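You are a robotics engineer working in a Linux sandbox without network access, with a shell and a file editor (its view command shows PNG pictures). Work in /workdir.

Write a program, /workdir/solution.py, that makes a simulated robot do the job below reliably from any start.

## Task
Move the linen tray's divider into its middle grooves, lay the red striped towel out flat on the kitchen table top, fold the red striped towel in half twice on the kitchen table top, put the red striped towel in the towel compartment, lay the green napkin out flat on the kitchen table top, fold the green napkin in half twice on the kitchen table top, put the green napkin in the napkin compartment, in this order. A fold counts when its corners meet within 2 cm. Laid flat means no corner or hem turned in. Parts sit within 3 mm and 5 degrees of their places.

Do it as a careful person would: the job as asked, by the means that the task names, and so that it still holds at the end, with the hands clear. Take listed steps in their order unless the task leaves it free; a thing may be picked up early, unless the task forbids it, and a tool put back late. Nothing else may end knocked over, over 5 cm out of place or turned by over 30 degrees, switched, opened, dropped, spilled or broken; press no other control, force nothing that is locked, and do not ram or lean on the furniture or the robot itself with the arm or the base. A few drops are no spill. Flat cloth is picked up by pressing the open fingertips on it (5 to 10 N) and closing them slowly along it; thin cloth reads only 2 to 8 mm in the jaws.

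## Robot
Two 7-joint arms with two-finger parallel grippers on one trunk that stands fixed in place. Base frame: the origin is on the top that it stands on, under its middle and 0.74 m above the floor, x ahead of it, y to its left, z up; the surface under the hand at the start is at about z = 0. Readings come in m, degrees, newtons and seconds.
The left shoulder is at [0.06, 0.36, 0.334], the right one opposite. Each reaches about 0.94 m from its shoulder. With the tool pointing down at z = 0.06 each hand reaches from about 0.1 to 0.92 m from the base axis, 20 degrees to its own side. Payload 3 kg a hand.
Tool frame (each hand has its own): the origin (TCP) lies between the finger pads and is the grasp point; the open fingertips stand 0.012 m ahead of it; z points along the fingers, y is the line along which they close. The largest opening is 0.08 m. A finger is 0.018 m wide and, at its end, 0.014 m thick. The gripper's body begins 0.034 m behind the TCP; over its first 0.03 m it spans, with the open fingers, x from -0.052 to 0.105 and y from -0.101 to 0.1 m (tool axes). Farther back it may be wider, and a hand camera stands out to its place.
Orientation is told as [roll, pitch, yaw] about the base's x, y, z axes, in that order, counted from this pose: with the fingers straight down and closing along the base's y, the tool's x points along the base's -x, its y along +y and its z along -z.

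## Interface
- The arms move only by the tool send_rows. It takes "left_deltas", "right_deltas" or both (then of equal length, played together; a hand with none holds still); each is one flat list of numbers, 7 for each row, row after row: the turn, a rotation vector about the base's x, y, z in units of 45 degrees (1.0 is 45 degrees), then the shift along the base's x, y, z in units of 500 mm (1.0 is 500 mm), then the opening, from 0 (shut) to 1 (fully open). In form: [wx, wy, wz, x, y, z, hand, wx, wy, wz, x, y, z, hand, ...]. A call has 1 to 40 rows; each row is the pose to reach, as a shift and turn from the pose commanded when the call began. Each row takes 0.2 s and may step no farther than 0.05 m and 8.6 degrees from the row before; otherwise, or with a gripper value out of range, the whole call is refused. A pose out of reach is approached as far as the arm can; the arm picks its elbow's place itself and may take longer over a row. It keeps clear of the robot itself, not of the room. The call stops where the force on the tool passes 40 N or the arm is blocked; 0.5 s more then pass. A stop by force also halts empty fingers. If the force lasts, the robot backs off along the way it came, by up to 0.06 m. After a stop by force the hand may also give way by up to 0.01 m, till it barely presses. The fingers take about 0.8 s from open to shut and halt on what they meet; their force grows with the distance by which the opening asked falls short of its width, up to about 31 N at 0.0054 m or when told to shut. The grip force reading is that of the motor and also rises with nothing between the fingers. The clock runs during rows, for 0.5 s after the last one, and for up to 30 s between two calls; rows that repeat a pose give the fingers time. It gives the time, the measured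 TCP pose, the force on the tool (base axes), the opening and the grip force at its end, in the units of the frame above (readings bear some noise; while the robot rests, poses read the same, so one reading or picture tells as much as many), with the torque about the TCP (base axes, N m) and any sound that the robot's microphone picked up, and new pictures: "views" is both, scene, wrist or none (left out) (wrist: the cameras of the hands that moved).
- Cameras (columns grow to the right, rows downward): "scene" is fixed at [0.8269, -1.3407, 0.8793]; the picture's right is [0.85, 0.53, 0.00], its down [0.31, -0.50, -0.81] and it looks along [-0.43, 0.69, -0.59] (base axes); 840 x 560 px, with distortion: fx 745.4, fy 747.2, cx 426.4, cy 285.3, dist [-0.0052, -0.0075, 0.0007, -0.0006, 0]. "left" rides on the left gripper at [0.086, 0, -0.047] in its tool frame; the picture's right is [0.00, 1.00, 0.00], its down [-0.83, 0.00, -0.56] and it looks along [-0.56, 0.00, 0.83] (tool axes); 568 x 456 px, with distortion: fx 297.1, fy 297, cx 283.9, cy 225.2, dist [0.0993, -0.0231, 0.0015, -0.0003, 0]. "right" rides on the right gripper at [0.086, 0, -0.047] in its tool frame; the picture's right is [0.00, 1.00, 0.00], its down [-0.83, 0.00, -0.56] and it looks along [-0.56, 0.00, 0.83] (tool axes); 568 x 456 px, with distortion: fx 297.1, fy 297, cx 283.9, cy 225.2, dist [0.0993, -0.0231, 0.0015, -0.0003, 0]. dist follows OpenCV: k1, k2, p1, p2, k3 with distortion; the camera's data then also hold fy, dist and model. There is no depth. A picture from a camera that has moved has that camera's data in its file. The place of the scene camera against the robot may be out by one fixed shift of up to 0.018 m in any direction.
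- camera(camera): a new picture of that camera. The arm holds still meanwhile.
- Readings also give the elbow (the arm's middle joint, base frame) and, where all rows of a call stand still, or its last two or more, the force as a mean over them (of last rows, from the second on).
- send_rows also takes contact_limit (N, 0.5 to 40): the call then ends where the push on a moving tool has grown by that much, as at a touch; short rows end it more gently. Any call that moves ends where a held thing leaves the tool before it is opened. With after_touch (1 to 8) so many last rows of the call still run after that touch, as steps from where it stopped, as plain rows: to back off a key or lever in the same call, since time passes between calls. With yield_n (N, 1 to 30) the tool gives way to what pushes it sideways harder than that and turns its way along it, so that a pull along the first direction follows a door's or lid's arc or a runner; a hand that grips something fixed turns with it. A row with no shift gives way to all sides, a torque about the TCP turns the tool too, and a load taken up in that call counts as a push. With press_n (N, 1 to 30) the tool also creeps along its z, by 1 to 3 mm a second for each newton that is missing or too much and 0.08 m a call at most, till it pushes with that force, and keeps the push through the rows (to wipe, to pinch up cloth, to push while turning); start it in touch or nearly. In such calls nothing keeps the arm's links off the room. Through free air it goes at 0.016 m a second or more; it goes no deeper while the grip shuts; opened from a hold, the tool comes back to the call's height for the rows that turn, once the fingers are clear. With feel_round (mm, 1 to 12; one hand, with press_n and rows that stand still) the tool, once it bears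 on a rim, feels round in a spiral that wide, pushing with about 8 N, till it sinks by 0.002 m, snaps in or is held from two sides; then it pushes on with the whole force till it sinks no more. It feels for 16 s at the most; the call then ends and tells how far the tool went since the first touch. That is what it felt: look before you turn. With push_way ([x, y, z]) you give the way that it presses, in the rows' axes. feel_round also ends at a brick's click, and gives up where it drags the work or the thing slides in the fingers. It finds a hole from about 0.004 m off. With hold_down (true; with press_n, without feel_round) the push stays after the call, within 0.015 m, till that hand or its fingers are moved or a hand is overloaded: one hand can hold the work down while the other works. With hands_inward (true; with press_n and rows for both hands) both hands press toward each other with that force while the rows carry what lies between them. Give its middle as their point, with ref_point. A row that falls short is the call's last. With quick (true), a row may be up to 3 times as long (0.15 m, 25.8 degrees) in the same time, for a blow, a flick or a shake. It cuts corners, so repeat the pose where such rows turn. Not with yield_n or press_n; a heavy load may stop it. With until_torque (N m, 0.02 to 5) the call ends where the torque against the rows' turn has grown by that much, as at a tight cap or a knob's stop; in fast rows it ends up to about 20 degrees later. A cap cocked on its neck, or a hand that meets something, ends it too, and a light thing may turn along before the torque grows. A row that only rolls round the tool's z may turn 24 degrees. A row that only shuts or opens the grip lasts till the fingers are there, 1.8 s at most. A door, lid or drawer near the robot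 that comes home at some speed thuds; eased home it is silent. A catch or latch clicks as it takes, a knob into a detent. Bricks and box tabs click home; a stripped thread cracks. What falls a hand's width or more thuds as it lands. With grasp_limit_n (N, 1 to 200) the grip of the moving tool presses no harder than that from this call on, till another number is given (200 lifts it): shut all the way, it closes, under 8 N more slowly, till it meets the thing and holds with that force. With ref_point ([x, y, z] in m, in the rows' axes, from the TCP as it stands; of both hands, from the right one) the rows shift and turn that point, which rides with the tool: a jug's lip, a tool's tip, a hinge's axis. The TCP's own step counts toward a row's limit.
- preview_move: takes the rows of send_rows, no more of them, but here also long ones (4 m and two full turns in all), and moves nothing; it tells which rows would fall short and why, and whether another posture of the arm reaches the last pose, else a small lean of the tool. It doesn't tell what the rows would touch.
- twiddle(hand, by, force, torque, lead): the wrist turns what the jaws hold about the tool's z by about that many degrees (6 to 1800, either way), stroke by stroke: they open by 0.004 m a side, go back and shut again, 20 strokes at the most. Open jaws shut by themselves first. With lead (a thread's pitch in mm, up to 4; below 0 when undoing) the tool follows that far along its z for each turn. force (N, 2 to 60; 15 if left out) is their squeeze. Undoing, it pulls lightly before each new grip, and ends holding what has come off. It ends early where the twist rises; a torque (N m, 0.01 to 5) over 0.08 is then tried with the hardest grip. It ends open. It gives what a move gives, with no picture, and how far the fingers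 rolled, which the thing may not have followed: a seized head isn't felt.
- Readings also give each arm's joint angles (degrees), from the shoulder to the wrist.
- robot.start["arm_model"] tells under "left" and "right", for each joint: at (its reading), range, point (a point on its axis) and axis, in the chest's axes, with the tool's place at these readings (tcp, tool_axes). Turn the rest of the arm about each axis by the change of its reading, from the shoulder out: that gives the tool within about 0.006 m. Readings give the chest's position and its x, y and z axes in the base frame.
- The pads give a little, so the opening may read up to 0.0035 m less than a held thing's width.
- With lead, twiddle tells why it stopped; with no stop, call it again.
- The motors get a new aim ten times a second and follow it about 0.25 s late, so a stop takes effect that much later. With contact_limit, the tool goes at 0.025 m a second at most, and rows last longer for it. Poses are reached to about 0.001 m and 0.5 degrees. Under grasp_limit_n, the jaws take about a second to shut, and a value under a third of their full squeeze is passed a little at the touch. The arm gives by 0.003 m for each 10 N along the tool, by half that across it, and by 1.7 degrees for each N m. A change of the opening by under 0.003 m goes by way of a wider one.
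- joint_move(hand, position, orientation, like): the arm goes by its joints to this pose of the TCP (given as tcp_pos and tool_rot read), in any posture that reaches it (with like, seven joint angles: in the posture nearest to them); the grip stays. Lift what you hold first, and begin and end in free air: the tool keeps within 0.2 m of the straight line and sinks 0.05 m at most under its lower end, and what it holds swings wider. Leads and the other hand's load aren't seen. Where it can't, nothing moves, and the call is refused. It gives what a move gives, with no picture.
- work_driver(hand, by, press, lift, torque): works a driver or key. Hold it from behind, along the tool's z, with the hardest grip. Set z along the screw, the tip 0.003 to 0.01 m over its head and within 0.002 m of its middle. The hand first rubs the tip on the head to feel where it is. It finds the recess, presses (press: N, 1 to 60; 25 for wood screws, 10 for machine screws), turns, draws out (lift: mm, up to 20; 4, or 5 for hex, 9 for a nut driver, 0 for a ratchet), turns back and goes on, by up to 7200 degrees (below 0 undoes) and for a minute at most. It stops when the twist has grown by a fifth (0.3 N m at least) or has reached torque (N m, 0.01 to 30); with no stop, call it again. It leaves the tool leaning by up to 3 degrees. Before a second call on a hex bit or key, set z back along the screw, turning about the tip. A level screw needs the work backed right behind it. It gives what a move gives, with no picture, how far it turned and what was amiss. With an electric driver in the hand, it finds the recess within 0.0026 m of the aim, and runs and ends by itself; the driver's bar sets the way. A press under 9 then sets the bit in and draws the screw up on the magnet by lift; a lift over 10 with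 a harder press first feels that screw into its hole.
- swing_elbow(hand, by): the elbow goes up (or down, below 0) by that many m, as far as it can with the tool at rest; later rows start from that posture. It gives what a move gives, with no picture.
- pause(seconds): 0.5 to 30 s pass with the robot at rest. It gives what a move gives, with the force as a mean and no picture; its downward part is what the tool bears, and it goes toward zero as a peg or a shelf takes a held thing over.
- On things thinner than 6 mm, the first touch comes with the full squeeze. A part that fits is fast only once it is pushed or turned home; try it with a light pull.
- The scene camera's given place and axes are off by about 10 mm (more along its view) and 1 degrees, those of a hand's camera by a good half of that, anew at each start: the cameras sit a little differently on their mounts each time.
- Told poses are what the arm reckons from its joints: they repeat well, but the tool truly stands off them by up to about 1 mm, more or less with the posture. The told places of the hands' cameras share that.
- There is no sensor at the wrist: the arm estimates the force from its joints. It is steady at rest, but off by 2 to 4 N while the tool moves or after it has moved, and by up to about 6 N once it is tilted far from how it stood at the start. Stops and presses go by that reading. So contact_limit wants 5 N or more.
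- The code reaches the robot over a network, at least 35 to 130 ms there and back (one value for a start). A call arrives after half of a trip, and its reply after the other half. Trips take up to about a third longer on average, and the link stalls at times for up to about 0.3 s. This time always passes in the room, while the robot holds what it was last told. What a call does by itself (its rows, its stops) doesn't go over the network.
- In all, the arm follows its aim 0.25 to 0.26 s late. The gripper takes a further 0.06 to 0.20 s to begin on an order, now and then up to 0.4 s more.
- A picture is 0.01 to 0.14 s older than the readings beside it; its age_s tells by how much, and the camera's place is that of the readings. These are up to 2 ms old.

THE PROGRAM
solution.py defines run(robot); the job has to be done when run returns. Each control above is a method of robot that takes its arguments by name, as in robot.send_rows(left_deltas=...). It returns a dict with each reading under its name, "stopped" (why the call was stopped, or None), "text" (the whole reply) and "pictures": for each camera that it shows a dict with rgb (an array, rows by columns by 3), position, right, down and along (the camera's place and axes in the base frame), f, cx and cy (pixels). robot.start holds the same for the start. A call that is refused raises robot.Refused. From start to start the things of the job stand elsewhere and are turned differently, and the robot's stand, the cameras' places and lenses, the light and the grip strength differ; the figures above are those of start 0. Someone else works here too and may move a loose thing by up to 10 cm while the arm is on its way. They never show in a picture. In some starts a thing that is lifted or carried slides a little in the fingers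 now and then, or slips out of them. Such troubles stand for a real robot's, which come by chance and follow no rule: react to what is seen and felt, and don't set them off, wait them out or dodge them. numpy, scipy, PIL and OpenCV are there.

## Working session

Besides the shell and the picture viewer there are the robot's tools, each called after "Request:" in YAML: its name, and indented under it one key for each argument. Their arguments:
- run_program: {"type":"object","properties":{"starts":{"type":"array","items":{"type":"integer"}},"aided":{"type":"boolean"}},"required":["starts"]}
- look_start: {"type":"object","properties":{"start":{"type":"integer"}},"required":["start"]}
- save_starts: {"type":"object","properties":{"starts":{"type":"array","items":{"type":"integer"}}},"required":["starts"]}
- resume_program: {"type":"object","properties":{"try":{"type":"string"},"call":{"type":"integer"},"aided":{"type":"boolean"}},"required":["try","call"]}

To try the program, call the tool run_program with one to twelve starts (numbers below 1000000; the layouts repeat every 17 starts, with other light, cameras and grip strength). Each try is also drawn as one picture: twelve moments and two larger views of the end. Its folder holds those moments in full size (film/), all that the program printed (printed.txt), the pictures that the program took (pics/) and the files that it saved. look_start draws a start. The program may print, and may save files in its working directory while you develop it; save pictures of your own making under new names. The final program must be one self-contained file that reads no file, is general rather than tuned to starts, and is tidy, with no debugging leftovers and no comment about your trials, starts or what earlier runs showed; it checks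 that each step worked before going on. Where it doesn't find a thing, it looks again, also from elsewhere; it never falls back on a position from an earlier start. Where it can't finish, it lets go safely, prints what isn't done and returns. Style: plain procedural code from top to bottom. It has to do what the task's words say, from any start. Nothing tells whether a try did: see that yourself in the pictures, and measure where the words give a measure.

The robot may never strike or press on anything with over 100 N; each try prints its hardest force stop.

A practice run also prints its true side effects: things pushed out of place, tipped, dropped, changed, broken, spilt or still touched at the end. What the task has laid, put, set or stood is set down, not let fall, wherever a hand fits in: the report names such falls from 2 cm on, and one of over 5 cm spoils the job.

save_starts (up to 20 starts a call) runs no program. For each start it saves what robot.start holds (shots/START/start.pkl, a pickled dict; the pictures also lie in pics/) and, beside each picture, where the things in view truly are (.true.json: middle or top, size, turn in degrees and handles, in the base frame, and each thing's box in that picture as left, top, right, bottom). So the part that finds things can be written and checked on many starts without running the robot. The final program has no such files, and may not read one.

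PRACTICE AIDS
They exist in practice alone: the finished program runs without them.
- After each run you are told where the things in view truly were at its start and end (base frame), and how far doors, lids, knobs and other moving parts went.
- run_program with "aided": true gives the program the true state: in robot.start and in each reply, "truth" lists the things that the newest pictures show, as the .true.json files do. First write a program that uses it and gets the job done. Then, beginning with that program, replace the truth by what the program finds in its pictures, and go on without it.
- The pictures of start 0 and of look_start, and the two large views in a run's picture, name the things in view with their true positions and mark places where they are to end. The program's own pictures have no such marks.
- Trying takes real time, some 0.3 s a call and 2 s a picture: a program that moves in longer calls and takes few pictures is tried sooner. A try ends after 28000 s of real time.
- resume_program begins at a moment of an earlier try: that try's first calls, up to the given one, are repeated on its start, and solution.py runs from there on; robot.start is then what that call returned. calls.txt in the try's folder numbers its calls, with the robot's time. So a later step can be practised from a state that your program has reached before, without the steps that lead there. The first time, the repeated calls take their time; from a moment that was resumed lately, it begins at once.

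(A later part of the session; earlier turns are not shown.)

```bash
cd /workdir; ls; wc -l src/*.py; cat src/a_motion.py src/b_vision.py
```

```text
__pycache__
build.sh
dev
pics
runs
shots
solution.py
src
start0
tmp
  267 src/a_motion.py
  282 src/b_vision.py
  135 src/c_room.py
  327 src/d_hands.py
  429 src/e_spread.py
  249 src/f_fold.py
   64 src/z_dev.py
 1753 total
"""Set the linen tray's divider, then lay out, fold twice and put away the towel and the napkin.

Lengths are in metres and angles in degrees, in the robot's base frame.
"""
from itertools import permutations

import cv2
import numpy as np
from scipy.optimize import least_squares
from scipy.spatial.transform import Rotation

HANDS = ('left', 'right')
OTHER = {'left': 'right', 'right': 'left'}
SIDE = {'left': 1, 'right': -1}
SHOULDER = {'left': np.array([0.06, 0.36]), 'right': np.array([0.06, -0.36])}
SHOULDER_Z = 0.334
FINGERS_DOWN = np.diag([-1.0, 1.0, -1.0])
CAMERA_IN_TOOL = np.array([0.086, 0.0, -0.047])
CAMERA_SLANT = 34
BODY = np.array([(x, y, -0.034) for x in (-0.052, 0, 0.052) for y in np.linspace(-0.101, 0.101, 9)]
                + [(x, y, -0.034) for x in (0.08, 0.105) for y in (-0.035, 0, 0.035)])
WIDE = 0.08
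UP = np.array([0.0, 0.0, 1.0])

S = {}  # the robot, its latest readings and what has been measured in the room


class Trouble(Exception):
    """A step did not work."""


# ---------------------------------------------------------------- geometry

def unit(v):
    return np.asarray(v, float) / max(np.linalg.norm(v), 1e-9)


def gap(a, b):
    return float(np.linalg.norm(np.asarray(a, float) - b))


def heading(v):
    return float(np.degrees(np.arctan2(v[1], v[0])))


def toward(degrees):
    return np.array([np.cos(np.radians(degrees)), np.sin(np.radians(degrees))])


def across(v):
    return np.array([-v[1], v[0]])


def wrap(angle, period=360):
    return (angle + period / 2) % period - period / 2


def at(xy, z):
    return np.array([xy[0], xy[1], z], float)


def leaning(direction, degrees):
    """The lean that swings the fingers from straight down toward a direction."""
    return -across(toward(direction)) * np.radians(degrees)


def tool_axes(yaw, lean):
    turn = Rotation.from_rotvec([lean[0], lean[1], 0]) * Rotation.from_euler('z', yaw, degrees=True)
    return turn.as_matrix() @ FINGERS_DOWN


def bearing(hand, p):
    return heading(np.asarray(p[:2]) - SHOULDER[hand])


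def radius(hand, p):
    return gap(p[:2], SHOULDER[hand])


def reaches(hand, p, lean):
    """Whether the wrist is neither too far from the shoulder nor too near."""
    fingers = tool_axes(0, lean)[:, 2]
    wrist = p - 0.21 * fingers
    s = fingers[:2] @ toward(bearing(hand, wrist))
    out, up = radius(hand, wrist) - 0.088 * np.sqrt(1 - s * s), wrist[2] - 0.088 * s - SHOULDER_Z
    return np.hypot(out, up) <= 0.685 and out >= np.interp(p[2], [0.02, 0.15, 0.3], [0.198, 0.255, 0.28])


def headroom(p, yaw, lean):
    """How far the gripper's body stays over the table, the tray's rim and the divider."""
    body = p + BODY @ tool_axes(yaw, lean).T
    along = (body[:, :2] - S['tray']['middle']) @ S['tray']['along']
    under = np.where(over_tray(body, 0.006), np.where(np.abs(along) < 0.055, DIVIDER_TOP, TRAY_RIM), 0)
    return float(np.min(body[:, 2] - under))


def least_lean(hand, p, yaw):
    """The least lean with which the arm reaches a place and the gripper's body clears the tray."""
    leans = (leaning(bearing(hand, p), degrees) for degrees in sorted(range(-44, 86, 2), key=abs))
    lean = next((lean for lean in leans if reaches(hand, p, lean)), np.zeros(2))
    if p[2] > 0.08:
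        return lean
    leans = (lean + leaning(-90 if p[1] > S['tray']['middle'][1] else 90, degrees) for degrees in range(0, 33, 2))
    return max(leans, key=lambda lean: min(headroom(p, yaw, lean), 0.005))


def easy_yaw(hand, p, yaw, period=360):
    """The equivalent yaw nearest to the middle of the wrist's range."""
    middle = bearing(hand, p) - 45 * SIDE[hand]
    return middle + wrap(yaw - middle, period)


# ---------------------------------------------------------------- motion

def call(control, **arguments):
    try:
        reply = getattr(S['robot'], control)(**arguments)
    except S['robot'].Refused as refusal:
        raise Trouble(f'{control} was refused: {refusal}')
    S['now'].update({k: v for k, v in reply.items() if k != 'pictures'})
    dev_call(reply)
    return reply


def tcp(hand):
    return np.array(S['now'][hand + '_tcp_pos'], float)


def axes(hand):
    return Rotation.from_euler('xyz', S['now'][hand + '_tool_rot'], degrees=True).as_matrix() @ FINGERS_DOWN


def jaws(hand):
    return S['now'][hand + '_gripper_width']


def squeeze(hand):
    return S['now'][hand + '_grasp_force']


def holding(hand):
    return S['aim'][hand][2] == 0 and jaws(hand) > 0.0004


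def read_aim(hand, near_yaw, opening):
    """Take the measured orientation as the commanded one."""
    lean = Rotation.align_vectors([axes(hand)[:, 2]], [-UP])[0]
    yaw = heading((lean.inv().as_matrix() @ axes(hand) @ FINGERS_DOWN)[:, 0])
    S['aim'][hand] = (near_yaw + wrap(yaw - near_yaw), lean.as_rotvec()[:2], opening)


def way(p=None, yaw=None, opening=None, lean=None):
    """A waypoint. What is left out stays as it is; with a new place, the lean is that needed to reach it."""
    return p, yaw, lean, opening


def viewpoint(camera, yaw, slant):
    """The waypoint that puts a hand's camera at a place, looking so far up from straight down."""
    lean = leaning(yaw, slant - CAMERA_SLANT)
    return way(np.array(camera, float) - tool_axes(yaw, lean) @ CAMERA_IN_TOOL, yaw, WIDE, lean)


def here(hand, opening=None):
    yaw, lean, aimed = S['aim'][hand]
    return tcp(hand), yaw, lean, aimed if opening is None else opening


def between(a, b, share):
    return tuple(x + share * (y - x) for x, y in zip(a, b))


def turn_between(a, b):
    return np.degrees(Rotation.from_matrix(tool_axes(*a[1:3]) @ tool_axes(*b[1:3]).T).magnitude())


def plan(ways, step, ease):
    """Rows through the waypoints of one hand or both. With ease, they start and end gently over so many rows."""
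    nodes = {}
    for hand, points in ways.items():
        nodes[hand] = [here(hand)]
        for p, yaw, lean, opening in points:
            if p is not None:
                p = np.array(p, float)
                lean = least_lean(hand, p, nodes[hand][-1][1] if yaw is None else yaw) if lean is None else np.array(lean, float)
            nodes[hand].append(tuple(old if new is None else new for old, new in zip(nodes[hand][-1], (p, yaw, lean, opening))))
    legs = []
    for k in range(len(points)):
        rows = 1e-3
        for path in nodes.values():
            parts = [between(path[k], path[k + 1], share) for share in np.linspace(0, 1, 7)]
            turn = 6 * max(turn_between(a, b) for a, b in zip(parts, parts[1:]))
            rows = max(rows, gap(path[k][0], path[k + 1][0]) / step, turn / 8.0)
        legs.append(rows if ease else np.ceil(rows))
    ends = np.r_[0, np.cumsum(legs)]
    count = int(np.ceil(ends[-1] + ease))
    pace = np.minimum(np.minimum(np.arange(count), np.arange(count)[::-1]) + 0.5, max(ease, 0.5))
    places = np.interp(np.cumsum(pace) / pace.sum() * ends[-1], ends, np.arange(len(ends)))
    leg = np.minimum(places.astype(int), len(legs) - 1)
    return {hand: [between(path[k], path[k + 1], s - k) for k, s in zip(leg, places)] for hand, path in nodes.items()}


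def deltas(hand, rows):
    flat = []
    for p, yaw, lean, opening in rows:
        turn = Rotation.from_matrix(tool_axes(yaw, lean) @ axes(hand).T).as_rotvec(degrees=True)
        flat += [*(turn / 45), *((p - tcp(hand)) / 0.5), np.clip(opening / WIDE, 0, 1)]
    return [float(x) for x in flat]


def play(rows, **options):
    """Send rows; returns why they ended early, or None."""
    for first in range(0, len(next(iter(rows.values()))), 40):
        part = {hand: rows[hand][first:first + 40] for hand in rows}
        reply = call('send_rows', **{hand + '_deltas': deltas(hand, part[hand]) for hand in part}, **options)
        why = reply['stopped'] or ('out of reach' if 'out of reach' in reply['text'] else None)
        for hand in part:
            S['aim'][hand] = part[hand][-1][1:]
            if why:
                row = min(part[hand], key=lambda r: gap(r[0], tcp(hand)) + 0.1 * np.linalg.norm(tool_axes(*r[1:3]) - axes(hand)))
                read_aim(hand, row[1], row[3])
        if why:
            log('   !!', why[:110], [l for l in reply['text'].split('\n') if 'out of reach' in l], *[st(h) for h in rows])
            return why
    return None


def raise_elbow(hand, beyond):
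    """Bring an elbow that has swung sideways by so many degrees back up, and a shoulder that has turned over back round."""
    q = S['now'][hand + '_joint angles']
    try:
        if abs(q[2]) > 90 and S['aim'][hand][2] > 0 and tcp(hand)[2] > 0.2:
            call('joint_move', hand=hand, position=tcp(hand).tolist(), orientation=list(S['now'][hand + '_tool_rot']),
                 like=[float(angle) for angle in (wrap(q[0] + q[2]), -q[1], 0, q[3], 0, q[5], q[6])])
            log('UNFLIP', q, st(hand))
        elif abs(q[2]) >= beyond:
            call('swing_elbow', hand=hand, by=0.3)
            log('elbow', q, st(hand))
    except Trouble as trouble:
        log('ELBOW refused', trouble, q)


def move(step=0.045, ease=0, **ways):
    """Take one hand or both through their waypoints, given as left=[...] and right=[...]."""
    rows = plan(ways, step, ease)
    why = play(rows)
    if why and 'in row 1 ' in why and 'left the tool' not in why:  # a push that was left over from the last call
        rows = plan(ways, step, ease)
        why = play(rows)
    if why == 'out of reach':
        for hand in rows:
            raise_elbow(hand, 10)
        done = min(range(len(rows[hand])), key=lambda k: sum(gap(rows[h][k][0], tcp(h)) + 0.002 * turn_between(rows[h][k], here(h)) for h in rows))
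        why = play(plan({h: rows[h][done:][::-3][::-1] for h in rows}, step, 0))
    if why and ('left the tool' in why or any(gap(rows[h][-1][0], tcp(h)) > 0.012 for h in rows)):
        raise Trouble(why)


def go(hand, *points, **options):
    move(**{hand: points}, **options)


def grip(hands, opening):
    return play({hand: [here(hand, opening)] for hand in hands})


def rest(seconds):
    call('pause', seconds=seconds)


# ---------------------------------------------------------------- cameras

MM = 0.001


def remount(pic, fix):
    """The picture with its camera's place corrected by a turn and a shift in the camera's own axes."""
    return {**pic, 'axes': Rotation.from_rotvec(fix[:3]).as_matrix() @ pic['axes'],
            'position': pic['position'] + fix[3:] @ pic['axes']}


def picture(hand, tag=''):
    raw = call('camera', camera=hand)['pictures'][hand]
    pic = {'rgb': np.ascontiguousarray(raw['rgb']), 'hand': hand, 'opening': jaws(hand), 'tool': (tcp(hand), axes(hand)),
           'position': np.array(raw['position'], float),
           'axes': np.array([raw['right'], raw['down'], raw['along']], float),
           'lens': np.array([[raw['f'], 0, raw['cx']], [0, raw.get('fy', raw['f']), raw['cy']], [0, 0, 1]], float),
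           'dist': np.array(raw.get('dist', np.zeros(5)), float)}
    pic = remount(pic, S['mount'][hand])
    dev_save(pic, tag)
    return pic


def pixels(pic, points):
    q = (np.asarray(points, float) - pic['position']) @ pic['axes'].T
    depth = np.maximum(q[..., 2], 1e-3)
    x, y = q[..., 0] / depth, q[..., 1] / depth
    k1, k2, p1, p2, k3 = pic['dist']
    r2 = x * x + y * y
    swell = 1 + r2 * (k1 + r2 * (k2 + r2 * k3))
    u = pic['lens'][0, 0] * (x * swell + 2 * p1 * x * y + p2 * (r2 + 2 * x * x)) + pic['lens'][0, 2]
    v = pic['lens'][1, 1] * (y * swell + p1 * (r2 + 2 * y * y) + 2 * p2 * x * y) + pic['lens'][1, 2]
    return np.where((r2 < 2.2)[..., None], np.stack([u, v], -1), -99.0)


def on_table(pic, uv):
    flat = cv2.undistortPoints(np.asarray(uv, float).reshape(-1, 1, 2), pic['lens'], pic['dist']).reshape(-1, 2)
    rays = np.c_[flat, np.ones(len(flat))] @ pic['axes']
    return (pic['position'] - rays * (pic['position'][2] / rays[:, 2:]))[:, :2]


def clear_of_fingers(pic):
    """The pixels that the hand's own fingers do not cover."""
    clear = np.ones(pic['rgb'].shape[:2], np.uint8)
    clear[:2] = clear[-2:] = clear[:, :2] = clear[:, -2:] = 0
    origin, turn = pic['tool']
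    for side in (-1, 1):
        finger = np.array([(x, side * (pic['opening'] / 2 + y), z) for x in (-0.01, 0.01)
                           for y, z in ((-0.002, 0.0125), (0.014, 0.0125), (-0.001, -0.016), (0.012, -0.033), (0.023, -0.02), (0.027, -0.027))])
        uv = pixels(pic, origin + finger @ turn.T)
        cv2.fillConvexPoly(clear, cv2.convexHull(uv[uv[:, 1] > 0].astype(np.int32)), 0)
    return clear


def redraw(pic, points):
    """The colours that the picture shows at a grid of points, and which of them it shows."""
    uv = pixels(pic, points).astype(np.float32)
    rgb = cv2.remap(pic['rgb'], uv, None, cv2.INTER_LINEAR).astype(np.float32)
    return rgb, cv2.remap(clear_of_fingers(pic), uv, None, cv2.INTER_NEAREST) > 0


def grid(box, z):
    """Points a millimetre apart in a level box (x from, x to, y from, y to): rows along x, columns along y."""
    x, y = np.meshgrid(np.arange(box[0], box[1], MM), np.arange(box[2], box[3], MM), indexing='ij')
    return np.stack([x, y, np.full_like(x, z)], -1)


def blur(image, sigma):
    return cv2.GaussianBlur(image.astype(np.float32), (0, 0), sigma)


def morph(mask, operation, size):
    disc = cv2.getStructuringElement(cv2.MORPH_ELLIPSE, (2 * size + 1, 2 * size + 1))
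    return cv2.morphologyEx(mask.astype(np.uint8), operation, disc) > 0


def colours(rgb, sigma=0.9):
    """Hue in degrees, saturation and brightness."""
    rgb = blur(rgb, sigma)
    r, g, b = rgb[..., 0], rgb[..., 1], rgb[..., 2]
    bright = np.maximum(np.maximum(r, g), b)
    hue = np.degrees(np.arctan2(np.sqrt(3) * (g - b), 2 * r - g - b))
    return hue, (bright - np.minimum(np.minimum(r, g), b)) / (bright + 1), bright


def wooden(pic, rgb):
    hue, saturation, bright = colours(rgb, 1.5)
    wood_hue, wood_saturation = S['wood'][pic['hand']]
    return (np.abs(hue - wood_hue + 1) < 5.5) & (saturation > wood_saturation - 0.17) & (bright > 25)


def learn_wood(pic, box):
    rgb, seen = redraw(pic, grid(box, 0))
    hue, saturation, _ = colours(rgb, 1.5)
    S['wood'][pic['hand']] = float(np.median(hue[seen])), float(np.median(saturation[seen]))


def grain(pic, box):
    rgb, seen = redraw(pic, grid(box, 0))
    light = np.log(rgb[..., 0] + rgb[..., 1] + 8)
    bare = morph(morph(wooden(pic, rgb), cv2.MORPH_CLOSE, 2) & seen, cv2.MORPH_ERODE, 5)
    return np.clip(blur(light, 1) - blur(light, 4), -0.06, 0.06), bare


def grain_matches(one, two, box, reach):
    """Where patches of the table's grain lie in two views, and how firmly each is fixed in each direction."""
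    (first, bare_first), (second, bare_second) = one, two
    half, rim = 24, 24 + reach
    matches = []
    for i in range(rim, first.shape[0] - rim, 20):
        for j in range(rim, first.shape[1] - rim, 20):
            patch = np.s_[i - half:i + half + 1, j - half:j + half + 1]
            if not (bare_first[patch].all() and bare_second[patch].all()):
                continue
            fit = cv2.matchTemplate(second[i - rim:i + rim + 1, j - rim:j + rim + 1], first[patch], cv2.TM_CCOEFF_NORMED)
            a, b = np.unravel_index(np.argmax(fit), fit.shape)
            if fit[a, b] < 0.6 or not (0 < a < 2 * reach and 0 < b < 2 * reach):
                continue
            n = fit[a - 1:a + 2, b - 1:b + 2]
            skew = (n[0, 0] + n[2, 2] - n[0, 2] - n[2, 0]) / 4
            peak = -np.array([[n[0, 1] + n[2, 1] - 2 * n[1, 1], skew], [skew, n[1, 0] + n[1, 2] - 2 * n[1, 1]]])
            firmness, directions = np.linalg.eigh(peak)
            if firmness[0] > 1e-3:
                shift = np.clip(np.linalg.solve(peak, [(n[2, 1] - n[0, 1]) / 2, (n[1, 2] - n[1, 0]) / 2]), -1, 1)
                p = np.array([box[0] + i * MM, box[2] + j * MM])
                matches.append((at(p, 0), at(p + (shift + [a - reach, b - reach]) * MM, 0),
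                                (directions * np.sqrt(firmness / firmness[1])).T))
    return matches


def mount_error(pics, box):
    """The correction of a hand camera's place that makes its views of the table's grain agree."""
    fix = np.zeros(6)
    for reach in (20, 5):
        fixed = [remount(pic, fix) for pic in pics]
        grains = [grain(pic, box) for pic in fixed]
        pairs = []
        for a in range(len(pics)):
            for b in range(a):
                matches = grain_matches(grains[a], grains[b], box, reach)
                if matches:
                    p, q, weight = map(np.array, zip(*matches))
                    pairs.append((pics[a], pixels(fixed[a], p), pics[b], pixels(fixed[b], q), weight))
        for scale in (4.0, 1.0, 0.4):
            fix = least_squares(disagreement, fix, args=(pairs,), loss='cauchy', f_scale=scale, x_scale=0.005).x
    log('mount', np.degrees(fix[:3]), fix[3:], [len(p[1]) for p in pairs], np.median(np.abs(disagreement(fix, pairs))))
    return fix


def disagreement(fix, pairs):
    gaps = [np.einsum('nij,nj->ni', weight, on_table(remount(one, fix), u) - on_table(remount(two, fix), v)).ravel()
            for one, u, two, v, weight in pairs]
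    return np.concatenate(gaps + [0.04 * fix]) / MM


# ---------------------------------------------------------------- seeing cloth

def dyed(pic, cloth, hue, saturation, bright):
    """Where the cloth's own colour shows."""
    wood_hue = S['wood'][pic['hand']][0]
    vivid = saturation * bright > 5
    if cloth == 'towel':
        return vivid & (hue < wood_hue - 12) & (hue > -35) & (saturation > 0.2)
    return vivid & (hue > wood_hue + 24) & (hue < 165) & (saturation > 0.12)


def over_table(p, margin=0.0):
    table = S['table']
    return (p[..., 0] < table['front'] - margin) & (p[..., 1] < table['left'] - margin) & (p[..., 1] > table['right'] + margin)


def see_cloth(pic, cloth, box, z=0.002):
    """The outline of the cloth as it lies in the box, or None."""
    points = grid(box, z)
    rgb, seen = redraw(pic, points)
    hue, saturation, bright = colours(rgb)
    colour = morph(seen & over_table(points, -0.08) & dyed(pic, cloth, hue, saturation, bright), cv2.MORPH_OPEN, 1)
    mask = colour
    if cloth == 'towel':
        stripes = seen & over_table(points, 0.003) & ~over_tray(points, 0.004) & morph(colour, cv2.MORPH_DILATE, 15)
        stripes &= (saturation < S['wood'][pic['hand']][1] - 0.2) & (bright > 45)
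        mask = colour | morph(stripes, cv2.MORPH_OPEN, 1)
    mask = morph(mask, cv2.MORPH_CLOSE, 10 if over_tray(points[colour]).sum() > colour.sum() / 2 else 4)
    contours = cv2.findContours(mask.astype(np.uint8), cv2.RETR_EXTERNAL, cv2.CHAIN_APPROX_NONE)[0]
    contour = max(contours, key=cv2.contourArea, default=None)
    if contour is None or cv2.contourArea(contour) < 400:
        return None
    mask = cv2.drawContours(np.zeros(mask.shape, np.uint8), [contour], -1, 1, -1) > 0
    cells = contour[:, 0, ::-1]
    unseen = morph(np.pad(~seen, 1, constant_values=True), cv2.MORPH_DILATE, 5)[1:-1, 1:-1]
    shape = {'box': box, 'mask': mask, 'area': mask.sum() * MM * MM, 'middle': points[mask].mean(0)[:2],
             'cut': unseen[cells[:, 0], cells[:, 1]].any(), 'unseen': unseen, 'outline': evenly(cells * MM + [box[0], box[2]])}
    shape['corners'] = corners_of(shape)
    shape['stripes'] = stripe_directions(mask, colour) if cloth == 'towel' else None
    return shape


def evenly(loop):
    """A closed line, counterclockwise, with its points a millimetre apart."""
    if np.sum(loop[:, 0] * np.roll(loop[:, 1], -1) - loop[:, 1] * np.roll(loop[:, 0], -1)) < 0:
        loop = loop[::-1]
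    loop = (np.roll(loop, 1, 0) + loop + np.roll(loop, -1, 0)) / 3
    loop = np.r_[loop, loop[:1]]
    run = np.r_[0, np.cumsum(np.linalg.norm(np.diff(loop, axis=0), axis=1))]
    marks = np.arange(0, run[-1], MM)
    return np.c_[np.interp(marks, run, loop[:, 0]), np.interp(marks, run, loop[:, 1])]


def lookup(shape, layer, p):
    cell = np.round((np.asarray(p) - [shape['box'][0], shape['box'][2]]) / MM).astype(int)
    return layer[np.clip(cell[..., 0], 0, layer.shape[0] - 1), np.clip(cell[..., 1], 0, layer.shape[1] - 1)]


def line_through(points):
    """A point of the best line, its direction from the first point to the last, and the points' scatter about it."""
    middle = points.mean(0)
    direction = np.linalg.svd(points - middle, full_matrices=False)[2][0]
    direction *= np.sign(direction @ (points[-1] - points[0])) or 1
    return middle, direction, float(np.std((points - middle) @ across(direction)))


def crossing(p, d, q, e):
    sine = across(e) @ d
    return p + d * (across(e) @ (q - p)) / sine if abs(sine) > 0.05 else (p + q) / 2


def corners_of(shape):
    """The outline's jutting corners: place, the directions of both edges, angle, and how far from clean each is."""
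    line = shape['outline']
    count = len(line)
    back, ahead = np.roll(line, 22, 0) - line, np.roll(line, -22, 0) - line
    angle = np.degrees(np.arctan2(back[:, 1], back[:, 0]) - np.arctan2(ahead[:, 1], ahead[:, 0])) % 360
    corners = []
    for k in np.flatnonzero(angle < 135):
        if np.argmin(angle[np.arange(k - 15, k + 16) % count]) != 15 or lookup(shape, shape['unseen'], line[k]):
            continue
        p, d, rough_back = line_through(line[(k - np.arange(7, 40)) % count])
        q, e, rough_ahead = line_through(line[(k + np.arange(7, 40)) % count])
        point = crossing(p, d, q, e)
        blunt = np.linalg.norm(line - point, axis=1).min()
        opening = (heading(d) - heading(e)) % 360
        corners.append({'at': point if blunt < 0.008 else line[k], 'index': k, 'back': d, 'ahead': e, 'angle': opening,
                        'flaw': abs(opening - 90) / 25 + blunt / 0.012 + (rough_back + rough_ahead) / 0.004})
    return corners


def rectangle_of(shape):
    """The four corners of the outline's rectangle (near right, far right, far left, near left) and how well it fits."""
    line = shape['outline']
    quad = cv2.boxPoints(cv2.minAreaRect((line / MM).astype(np.float32))).astype(float) * MM
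    quad = quad[np.argsort([wrap(heading(p - quad.mean(0))) for p in quad])]
    sides = []
    for a, b in zip(quad, np.roll(quad, -1, 0)):
        along, inward = (line - a) @ unit(b - a), (line - a) @ across(unit(b - a))
        near = line[(inward < 0.03) & (along > 0.15 * gap(a, b)) & (along < 0.85 * gap(a, b))]
        sides.append(line_through(near)[:2] if len(near) > 10 else (a, unit(b - a)))
    quad = np.array([crossing(*sides[k - 1], *sides[k]) for k in range(4)])
    missing = [np.linalg.norm(line - p, axis=1).min() for p in quad]
    inside = [cv2.pointPolygonTest((quad / MM).astype(np.float32), tuple(p / MM), True) * MM for p in line[::4]]
    return {'quad': quad, 'missing': np.array(missing), 'stray': float(np.abs(inside).max()),
            'depth': (gap(quad[0], quad[1]) + gap(quad[2], quad[3])) / 2,
            'length': (gap(quad[1], quad[2]) + gap(quad[3], quad[0])) / 2}


def stripe_directions(mask, colour):
    """The direction in which the towel's stripes run at each place."""
    inner = morph(mask, cv2.MORPH_ERODE, 6)
    dx, dy = np.gradient(blur(colour, 2.0))
    return np.degrees(np.arctan2(blur(2 * dx * dy * inner, 12), blur((dx * dx - dy * dy) * inner, 12))) / 2 + 90


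def hanging_end(pic, cloth, top):
    """The height of the lowest point of a cloth that hangs from top, or None."""
    sideways = at(across(unit(top[:2] - pic['position'][:2])), 0)
    z, offset = np.meshgrid(np.arange(top[2] - 0.08, 0, -MM), np.arange(-0.17, 0.17, MM), indexing='ij')
    rgb, seen = redraw(pic, at(top, 0) + offset[..., None] * sideways + z[..., None] * UP)
    mask = morph(seen & dyed(pic, cloth, *colours(rgb, 1.2)), cv2.MORPH_OPEN, 1)
    count, labels = cv2.connectedComponents(morph(mask, cv2.MORPH_DILATE, 10 if cloth == 'towel' else 4).astype(np.uint8))
    sizes = np.bincount(labels[mask], minlength=count)
    return float(z[mask & (labels == np.argmax(sizes))].min()) if sizes.max() > 1200 else None
```

```bash
cd /workdir; cat src/c_room.py src/d_hands.py
```

```text
# ---------------------------------------------------------------- seeing the table and the tray

TRAY_LENGTH, TRAY_WIDTH, TRAY_WALL, TRAY_RIM, TRAY_FLOOR = 0.424, 0.276, 0.011, 0.055, 0.006
DIVIDER_TOP = 0.084


def table_edge(pic, box, axis):
    """Where an edge of the table crosses a box: its x (axis 0) or its y (axis 1)."""
    rgb, seen = redraw(pic, grid(box, 0))
    hue, saturation, _ = colours(rgb)
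    pale = np.ma.median(np.ma.array(hue / 10 - saturation / 0.2, mask=~seen), axis=1 - axis)
    wood = np.ma.array(wooden(pic, rgb), mask=~seen).mean(axis=1 - axis)
    inner, outer = (np.s_[:-6], np.s_[6:]) if box[2 * axis] > 0 else (np.s_[6:], np.s_[:-6])
    step = (np.ma.minimum(pale[outer] - pale[inner], 3) * wood[inner] * (1 - wood[outer])).filled(0)
    if step.max() < 0.1:
        raise Trouble('an edge of the table was not found')
    return box[2 * axis] + (np.argmax(step) + 3) * MM


def in_tray(tray, along, sideways, z):
    """Points given in the tray's own axes."""
    along, sideways, z = np.broadcast_arrays(along, sideways, z)
    xy = tray['middle'] + along[..., None] * tray['along'] + sideways[..., None] * across(tray['along'])
    return np.concatenate([xy, z[..., None]], -1)


def over_tray(p, margin=0.0):
    d = np.asarray(p)[..., :2] - S['tray']['middle']
    along = S['tray']['along']
    return (np.abs(d @ along) < TRAY_LENGTH / 2 + margin) & (np.abs(d @ across(along)) < TRAY_WIDTH / 2 + margin)


def lightness(pic, points):
    rgb, seen = redraw(pic, points)
    return np.log(rgb[..., 1] + 6), seen


def rim_fit(pic, middle, angle, reach, cell):
    """The best place near middle for the tray's rim, a light band on all four sides, at one angle, and how well it fits."""
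    tray = {'middle': middle, 'along': toward(angle)}
    m, n, r, w = [int(round(size / cell)) for size in (TRAY_LENGTH / 2, TRAY_WIDTH / 2, reach, TRAY_WALL)]
    i, j = np.ogrid[-m - r - 4:m + r + 5, -n - r - 4:n + r + 5]
    light, seen = lightness(pic, in_tray(tray, i * cell, j * cell, TRAY_RIM))
    di, dj = [np.clip(d * MM / cell, -0.03, 0.03) * morph(seen, cv2.MORPH_ERODE, 3) for d in np.gradient(blur(light, 1))]
    di, dj = cv2.blur(di.astype(np.float32), (2 * n + 1, 1)), cv2.blur(dj.astype(np.float32), (1, 2 * m + 1))
    i, j = np.ogrid[m + 4:m + 2 * r + 5, n + 4:n + 2 * r + 5]
    sides = [di[i - m, j] - di[i - m + w, j], di[i + m - w, j] - di[i + m, j],
             dj[i, j - n] - dj[i, j - n + w], dj[i, j + n - w] - dj[i, j + n]]
    fit = blur(np.prod(np.maximum(sides, 0.001), axis=0) ** 0.25, 0.7) / 0.06
    a, b = np.unravel_index(np.argmax(fit), fit.shape)
    return float(fit[a, b]), angle, in_tray(tray, (a - r) * cell, (b - r) * cell, 0.0)[:2]


def see_tray(pic):
    """The tray's middle and its long direction, or None."""
    fit, angle, middle = max((rim_fit(pic, pic['position'][:2], a, 0.16, 2 * MM) for a in range(-44, 45, 2)), key=lambda f: f[0])
    fits, angles, middles = map(np.array, zip(*[rim_fit(pic, middle, angle + a, 0.006, MM) for a in np.arange(-3, 3.1, 0.2)]))
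    fit, weights = fits.max(), np.maximum(fits - 0.85 * fits.max(), 0)
    angle, middle = np.average(angles, weights=weights), middles[np.argmax(fits)]
    log('tray', fit, angle, middle)
    return {'middle': middle, 'along': toward(angle)} if fit > 0.35 else None


def trough(values, offsets, width):
    """The offset of the trough that runs through a grid of values (a row for each offset), and its depth."""
    profile = np.median(values, axis=1)
    cells = int(width / (offsets[1] - offsets[0]))
    smooth = np.convolve(profile, np.ones(cells) / cells, 'same')
    contrast = np.minimum(np.roll(smooth, cells), np.roll(smooth, -cells)) - smooth
    k = 2 * cells + np.argmax(contrast[2 * cells:-2 * cells])
    near = np.s_[k - cells:k + cells + 1]
    weight = np.clip((smooth[k] + contrast[k] - profile[near]) / max(contrast[k], 1e-3) - 0.3, 1e-6, 0.4)
    return float(weight @ offsets[near] / weight.sum()), float(contrast[k])


def see_grooves(pic, tray):
    """The tray with its middle refined on the pair of middle grooves; None if they do not show."""
    offsets = np.arange(-0.03, 0.03, 0.00025)
    ends = []
    for side in (-1, 1):
        wall = side * (TRAY_WIDTH / 2 - 0.009)
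        light, _ = lightness(pic, in_tray(tray, offsets[:, None], wall, np.linspace(0.025, 0.05, 12)))
        offset, contrast = trough(light, offsets, 0.007)
        log('groove', offset, contrast)
        if contrast < 0.12:
            return None
        ends.append(in_tray(tray, offset, wall, 0.0)[:2])
    return {**tray, 'middle': (ends[0] + ends[1]) / 2}


def see_divider(pic, tray):
    """Roughly how far along the tray the divider stands: where it is much redder than the tray."""
    offsets = np.arange(-TRAY_LENGTH / 2, TRAY_LENGTH / 2, MM)
    rgb, _ = redraw(pic, in_tray(tray, offsets[:, None], np.linspace(-0.1, 0.1, 40), DIVIDER_TOP - 0.004))
    hue = np.median(colours(rgb)[0], axis=1)
    brown = np.flatnonzero(hue < 0.6 * hue.min() + 0.4 * np.median(hue))
    log('divider', offsets[brown[[0, -1]]], np.median(hue) - hue.min())
    if np.median(hue) - hue.min() < 5:
        return None
    eye = (pic['position'][:2] - tray['middle']) @ tray['along']
    ends = offsets[brown[[0, -1]]] + [0.003, -0.003]
    return float(ends[np.argmax(np.abs(ends - eye))])


def see_divider_edge(pic, tray, rough):
    """From straight above: how far along the tray the divider's top edge is, or None."""
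    offsets = np.arange(rough - 0.025, rough + 0.025, 0.00025)
    rgb, _ = redraw(pic, in_tray(tray, offsets[:, None], np.linspace(-0.04, 0.04, 40), DIVIDER_TOP))
    offset, contrast = trough(colours(rgb)[0], offsets, 0.006)
    log('divider edge', offset, contrast)
    return offset if contrast > 3 else None


def word_match(ink, word):
    """How much a patch of ink, with its line running along the rows, looks like a word."""
    page = cv2.putText(np.zeros((90, 400), np.uint8), word, (10, 70), cv2.FONT_HERSHEY_SIMPLEX, 2, 255, 7)
    x, y, w, h = cv2.boundingRect(page)
    page = blur(cv2.resize(page[y:y + h, x:x + w], ink.shape[::-1], interpolation=cv2.INTER_AREA), 1.5)
    return max(np.corrcoef(blur(ink, 1.5).ravel(), view.ravel())[0, 1] for view in (page, page[::-1, ::-1]))


def read_labels(pic, tray):
    """For each cloth, the half of the tray that bears its label: 1 for the far one, -1 for the near one."""
    votes = 0
    for half in (-1, 1):
        along, sideways = np.meshgrid(half * 0.055 + np.arange(-0.04, 0.04, MM), np.arange(-0.11, 0.11, MM), indexing='ij')
        light = blur(lightness(pic, in_tray(tray, along, sideways, TRAY_FLOOR))[0], 0.7)
        ink = cv2.morphologyEx(light, cv2.MORPH_BLACKHAT, np.ones((9, 9), np.uint8))
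        x, y, w, h = cv2.boundingRect(morph(ink > 0.4 * np.percentile(ink, 98), cv2.MORPH_OPEN, 1).astype(np.uint8))
        ink = np.minimum(ink[y:y + h, x:x + w], 0.6 * np.percentile(ink, 98))
        votes += half * (word_match(ink, 'TOWELS') - word_match(ink, 'NAPKINS'))
        log('label', half, w, h, word_match(ink, 'TOWELS'), word_match(ink, 'NAPKINS'))
    return {'towel': 1 if votes > 0 else -1, 'napkin': -1 if votes > 0 else 1}


# ---------------------------------------------------------------- looking about

PARKED = {'left': way((0.46, 0.64, 0.30), -60, WIDE), 'right': way((0.48, -0.48, 0.30), 0, WIDE)}
BESIDE_BENCH = way((0.45, -0.15, 0.28), 90, WIDE)  # where the right hand waits between steps


def away_from_shoulder(hand, least):
    return SHOULDER[hand] + max(least, radius(hand, tcp(hand))) * toward(bearing(hand, tcp(hand)))


def rise(hands, z):
    if any(tcp(hand)[2] < z - 0.01 for hand in hands):
        move(**{hand: [way(at(away_from_shoulder(hand, 0.36), max(z, tcp(hand)[2])))] for hand in hands})


def station(**places):
    """Send the named hands to their waypoints and park the other, keeping over whatever is on the table."""
    ways = {hand: [places.get(hand, PARKED[hand])] for hand in HANDS}
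    ways = {hand: w for hand, w in ways.items() if gap(w[0][0], tcp(hand)) > 0.003 or abs(w[0][1] - S['aim'][hand][0]) > 1}
    if ways:
        rise(ways, 0.16)
        move(**ways)
    for hand in ways:
        raise_elbow(hand, 35)


def view_of(hand, spot, height=0.40):
    r, direction = radius(hand, spot), bearing(hand, spot)
    out = np.clip(r + 0.06, 0.38, 0.58)
    return viewpoint(at(SHOULDER[hand] + out * toward(direction), height), direction, max(0, heading([height, r + 0.06 - out])))


def box_round(p, half):
    return p[0] - half, p[0] + half, p[1] - half, p[1] + half


def bench():
    """The middle of the free table top that both hands reach."""
    return np.array([S['table']['front'] - 0.17, S['table']['left'] - 0.22])


def look_at(cloth, spot, tag):
    if gap(spot, bench()) < 0.13:
        hand, spot = 'left', bench()
        station(left=viewpoint(at(bench() + [0.085, -0.015], 0.46), 0, 0), right=BESIDE_BENCH)
    else:
        hand = 'left' if spot[1] > -0.25 else 'right'
        station(**{hand: view_of(hand, spot, 0.44 if hand == 'left' else 0.38)})
    return see_cloth(picture(hand, tag), cloth, box_round(spot, 0.33))


def find(cloth, tag='find'):
    """The cloth's outline as seen from above, wherever it lies on the table."""
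    places = [(0.36, -0.68), bench(), (0.1, -0.7), (0.36, -0.35), S['tray']['middle'], (0.22, 0.1)]
    for spot in S['last seen'][cloth] + places:
        for _ in range(3):
            shape = look_at(cloth, spot, tag)
            if shape is None or shape['area'] < 0.004:
                break
            if not shape['cut'] or gap(shape['middle'], spot) < 0.03:
                S['last seen'][cloth] = [shape['middle']]
                return shape
            spot = shape['middle']
    raise Trouble(f'the {cloth} is nowhere to be seen')


def survey():
    """Calibrate the hand cameras on the table's grain and measure the table."""
    views = {'left': [((0.42, 0.33, 0.40), -45, 0), ((0.42, 0.20, 0.26), 45, 20), ((0.45, 0.42, 0.22), -135, 30)],
             'right': [((0.40, -0.50, 0.42), -30, 0), ((0.42, -0.52, 0.28), 60, 25), ((0.45, -0.35, 0.25), -90, 30)]}
    boxes = {'left': (0.15, 0.62, 0.03, 0.55), 'right': (0.12, 0.62, -0.85, -0.22)}
    pics = {hand: [] for hand in HANDS}
    for k in range(3):
        station(**{hand: viewpoint(*views[hand][k]) for hand in HANDS})
        for hand in HANDS:
            pics[hand].append(picture(hand, 'cal'))
    for hand in HANDS:
        learn_wood(pics[hand][0], boxes[hand])
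        S['mount'][hand] = mount_error(pics[hand], boxes[hand])
    over_bench = remount(pics['left'][0], S['mount']['left'])
    station(left=tray_view((0.35, -0.1)), right=view_of('right', (0.33, -0.68)))
    S['table'] = {'front': table_edge(over_bench, (0.45, 0.8, 0.15, 0.4), 0),
                  'left': table_edge(over_bench, (0.25, 0.5, 0.4, 0.75), 1),
                  'right': table_edge(picture('right', 'edge'), (0.1, 0.55, -1.05, -0.7), 1)}
    log('table', S['table'], S['wood'])


# ---------------------------------------------------------------- the divider

DIVIDER_GRIP = 0.06  # the height at which the fingers take the standing divider
GROOVE_SEARCH = [(0, 0, 0), (0, 0, -0.5), (0, 0, 0.5), (-1.2, 0, 0), (1.2, 0, 0), (0, -1.5, 0), (0, 1.5, 0), (0, 0, -1), (0, 0, 1),
                 (-2.2, 0, 0), (2.2, 0, 0), (0, -3, 0), (0, 3, 0), (0, -5, 0), (0, 5, 0), (0, 0, 0)]  # mm along, mm across, degrees


def tray_view(spot):
    return viewpoint((spot[0], spot[1] + 0.03, 0.40), -90, 3)


def find_tray():
    """Measure the tray's place; returns the picture that shows it."""
    spots = [S['tray']['middle']] if 'tray' in S else []
    for spot in spots + [(0.35, -0.1), (0.35, 0.08), (0.3, -0.17)]:
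        station(left=tray_view(spot))
        pic = picture('left', 'tray')
        tray = see_tray(pic)
        if tray:
            S['tray'] = tray
            return pic
    raise Trouble('the tray is nowhere to be seen')


def lower_divider(xy, lowest, step, limit):
    """Lower the held divider; returns whether it got down without meeting anything."""
    why = play(plan({'left': [way(at(xy, lowest), lean=(0, 0))]}, step, 0), contact_limit=limit)
    log('lowered', lowest, st('left'))
    if not holding('left'):
        raise Trouble('the divider slipped out')
    return not why or tcp('left')[2] < lowest + 0.002


def level_divider(seated):
    """Press the divider, tilted in the fingers, level on the table; returns the hand's height with the divider home."""
    spot, high = bench() - [0.05, 0.08], seated + TRAY_RIM + 0.035
    go('left', *[way(at(p, z), lean=(0, 0)) for p, z in ((tcp('left'), high), (spot, high), (spot, seated + 0.025))], step=0.03)
    lower_divider(spot, seated - 0.025, 0.004, 16)
    seated = tcp('left')[2] + TRAY_FLOOR
    go('left', way(at(spot, seated + TRAY_RIM + 0.015), lean=(0, 0)), step=0.03)
    return seated


def seat_divider(tray, aim, yaw):
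    """Lift the gripped divider over the rim and lower it into the grooves at aim, trying round about if it catches."""
    seated = tcp('left')[2]
    for along, sideways, turn in GROOVE_SEARCH:
        xy = aim + MM * (along * tray['along'] + sideways * across(tray['along']))
        on_rim = seated + TRAY_RIM - TRAY_FLOOR
        go('left', way(at(tcp('left'), max(tcp('left')[2], on_rim + 0.012)), lean=(0, 0)), step=0.02)
        go('left', way(at(xy, on_rim + 0.012), yaw + turn, lean=(0, 0)), way(at(xy, on_rim + 0.006), lean=(0, 0)), step=0.02)
        if lower_divider(xy, on_rim - 0.008, 0.002, 6) and lower_divider(xy, seated - 0.001, 0.03, 14):
            log('SEAT', along, sideways, turn, 'yes')
            return
        log('SEAT', along, sideways, turn, 'no')
        seated = level_divider(seated)
    raise Trouble('the divider would not go into its grooves')


def move_divider(tray, rough):
    yaw = heading(tray['along']) - 90
    go('left', way(in_tray(tray, rough, 0.0, 0.15), yaw, 0.04, (0, 0)))
    exact = see_divider_edge(picture('left', 'div'), tray, rough)
    if exact is None or abs(exact - rough) > 0.006:
        raise Trouble('the divider is not where it was seen')
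    go('left', way(in_tray(tray, exact, 0.0, DIVIDER_GRIP), lean=(0, 0)), step=0.03, ease=2)
    grip(['left'], 0)
    log('div grip', st('left'), S['now']['left_tool_rot'], yaw)
    if jaws('left') < 0.003:
        raise Trouble('the fingers missed the divider')
    seat_divider(tray, tcp('left')[:2] - exact * tray['along'], yaw)


def set_divider():
    """Move the divider into the middle grooves and see that it stands there."""
    for attempt in range(6):
        pic = find_tray()
        rough = see_divider(pic, S['tray'])
        if rough is None:
            continue
        if attempt and abs(rough) < 0.008:
            S['half'] = read_labels(pic, S['tray'])
            return
        tray = see_grooves(pic, S['tray']) or S['tray']
        try:
            move_divider(tray, see_divider(pic, tray) or rough)
        except Trouble as trouble:
            log('TROUBLE', trouble)
            if holding('left'):
                lower_divider(tcp('left'), DIVIDER_GRIP - 0.01, 0.03, 6)
                raise
        finally:
            grip(['left'], 0.04)
    raise Trouble('the divider is not in its middle grooves')


# ---------------------------------------------------------------- taking hold of cloth

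PINCH_Z = 0.014
PINCH = 0.05  # the opening from which a single layer is pinched up


def can_press(hand, p, yaw, lean, least_bend=0):
    """Whether the hand has the reach and the room to press at a place, with its wrist bent enough to feel the push."""
    inward = np.degrees(np.asarray(lean) @ unit(leaning(bearing(hand, p), -1)))
    bend = inward + 110 * (radius(hand, p) + 0.21 * np.sin(np.radians(inward)) - 0.355)
    return (abs(yaw - bearing(hand, p) + 45 * SIDE[hand]) < 160 and bend > least_bend and reaches(hand, p, lean)
            and headroom(p, yaw, lean) > 0.004)


def level_lean(hand, p, yaw, tilt):
    """The lean nearest to a tilt that keeps both fingertips level and lets the hand press at a place; None if there is none."""
    leans = (leaning(yaw, degrees) for degrees in sorted(range(-39, 22, 3), key=lambda degrees: abs(degrees - tilt)))
    return next((lean for lean in leans if can_press(hand, p, yaw, lean)), None)


def pinch_at(hand, edge, inward, yaw=None, tilt=0):
    """The waypoint for pinching a cloth at a point of its edge, closing across it; None if out of reach."""
    p = at(edge + inward * (PINCH / 2 - 0.003), PINCH_Z)
    if not over_table(at(edge, 0), 0.002) or over_tray(p, 0.045):
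        return None
    easiest = easy_yaw(hand, p, heading(inward) + 90, 180)
    for yaw in [easiest, easy_yaw(hand, p, easiest + 180)] if yaw is None else [easy_yaw(hand, p, yaw)]:
        lean = level_lean(hand, p, yaw, tilt)
        if lean is not None:
            return way(p, yaw, PINCH, lean)
    return None


def leaned(hand, p, yaw, opening, lean):
    """A waypoint that has a given lean if the reach allows it."""
    return way(p, yaw, opening, lean if reaches(hand, p, lean) else None)


def above(spot, height):
    return way(spot[0] + height * UP, spot[1], spot[3], spot[2])


def still_there(hand, cloth, shape, p):
    """Whether the cloth under the hand still lies as it was seen."""
    pic = picture(hand, 'hover')
    points = grid(box_round(p, 0.07), 0.002)[::2, ::2]
    rgb, seen = redraw(pic, points)
    before, now = lookup(shape, shape['mask'], points[..., :2]), dyed(pic, cloth, *colours(rgb))
    gone, come = morph(before, cv2.MORPH_ERODE, 5) & seen, ~morph(before, cv2.MORPH_DILATE, 10) & seen
    log('still there', now[gone].mean() if gone.any() else None, now[come].mean() if come.any() else None)
    return (not gone.any() or now[gone].mean() > 0.4) and (not come.any() or now[come].mean() < 0.3)


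def approach(cloth, shape, spots):
    """Bring the open hands just over their spots, making sure on the way that the cloth has not been moved."""
    rise(spots, 0.1)
    move(**{hand: [leaned(hand, at(p, max(0.12, tcp(hand)[2] - 0.15)), yaw, opening, lean), above(spots[hand], 0.086)]
            for hand, (p, yaw, lean, opening) in spots.items()})
    if not all(still_there(hand, cloth, shape, spot[0]) for hand, spot in spots.items()):
        raise Trouble(f'the {cloth} has been moved')
    move(step=0.03, **{hand: [above(spot, 0.022)] for hand, spot in spots.items()})


def squeeze_fully(hand):
    """Shut the jaws afresh if they do not hold with their full force."""
    for _ in range(2):
        if holding(hand) and squeeze(hand) < 15:
            play({hand: [here(hand, jaws(hand) + 0.003), here(hand, 0), here(hand, 0)]})
            log('RESHUT', st(hand))


def touch_down(spots):
    """Lower the fingertips until they barely touch the cloth."""
    ways = {}
    for hand, spot in spots.items():
        upward = np.abs(tool_axes(*spot[1:3])[2])
        ways[hand] = [above(spot, 0.009 * upward[0] + (spot[3] / 2 + 0.007) * upward[1] + 0.0005)]
    play(plan(ways, 0.006, 2))


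def press_shut(spots, force=8, rows=6, slide=0.0):
    """Press the open fingertips on the cloth and close them along it, shifting by slide meanwhile."""
    touch_down(spots)
    for _ in range(3):
        closing = {}
        for hand, spot in spots.items():
            p, yaw, lean, _ = here(hand)
            left = min(jaws(hand) / spot[3], 1)
            shares = left * np.array([0, 0, *np.linspace(0, 1, rows + 1), 1])
            closing[hand] = [(p + share * slide, yaw, lean, (left - share) * spot[3]) for share in shares]
        if not play(closing, press_n=force):
            break
    grip(spots, 0)
    for hand in spots:
        squeeze_fully(hand)
        log('PINCH', 'ok' if holding(hand) else 'MISS', st(hand))


def regrip(hands):
    """Take the pinched ridge afresh just above the table: cloth may cling under a fingertip that has pressed on it."""
    rows = {}
    for hand in hands:
        p, yaw, lean, _ = here(hand)
        rows[hand] = [(p + 0.006 * UP, yaw, lean, opening) for opening in (0, 0, jaws(hand) + 0.005, 0, 0)]
    play(rows)
    for hand in hands:
        squeeze_fully(hand)
        log('REGRIP', st(hand))


def pinch(cloth, shape, **spots):
    """Pinch the cloth up at a spot for each named hand. The hands stay down."""
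    approach(cloth, shape, spots)
    press_shut(spots)
    return all(holding(hand) for hand in spots)


def lift_off(hands, height):
    """Raise the hands, keeping their lean where the reach allows it."""
    move(step=0.02, **{hand: [leaned(hand, tcp(hand) + height * UP, None, None, S['aim'][hand][1])] for hand in hands})


def let_go(hands, opening=PINCH):
    play({hand: [here(hand, opening)] * 2 for hand in hands})
    lift_off(hands, 0.05)


def pull_taut(least, most):
    """Draw the left hand away from the right until the cloth between them is taut; returns a span just short of that."""
    direction = unit(tcp('left') - tcp('right'))
    go('left', way(tcp('right') + least * direction, lean=S['aim']['left'][1]), step=0.02)
    before = np.array(S['now']['right_contact_force'])
    log('taut from', least, st('left'), st('right'))
    for limit in (6, 7, 8):
        why = play(plan({'left': [way(tcp('right') + most * direction, lean=S['aim']['left'][1])]}, 0.02, 0), contact_limit=limit)
        pull = (np.array(S['now']['right_contact_force']) - before) @ direction
        log('TAUT', gap(tcp('left'), tcp('right')), pull, st('left'), st('right'))
        if not why or pull > 1.5:
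            break
    if not (holding('left') and holding('right')):
        raise Trouble('the cloth slipped out')
    return gap(tcp('left'), tcp('right')) - 0.006
```

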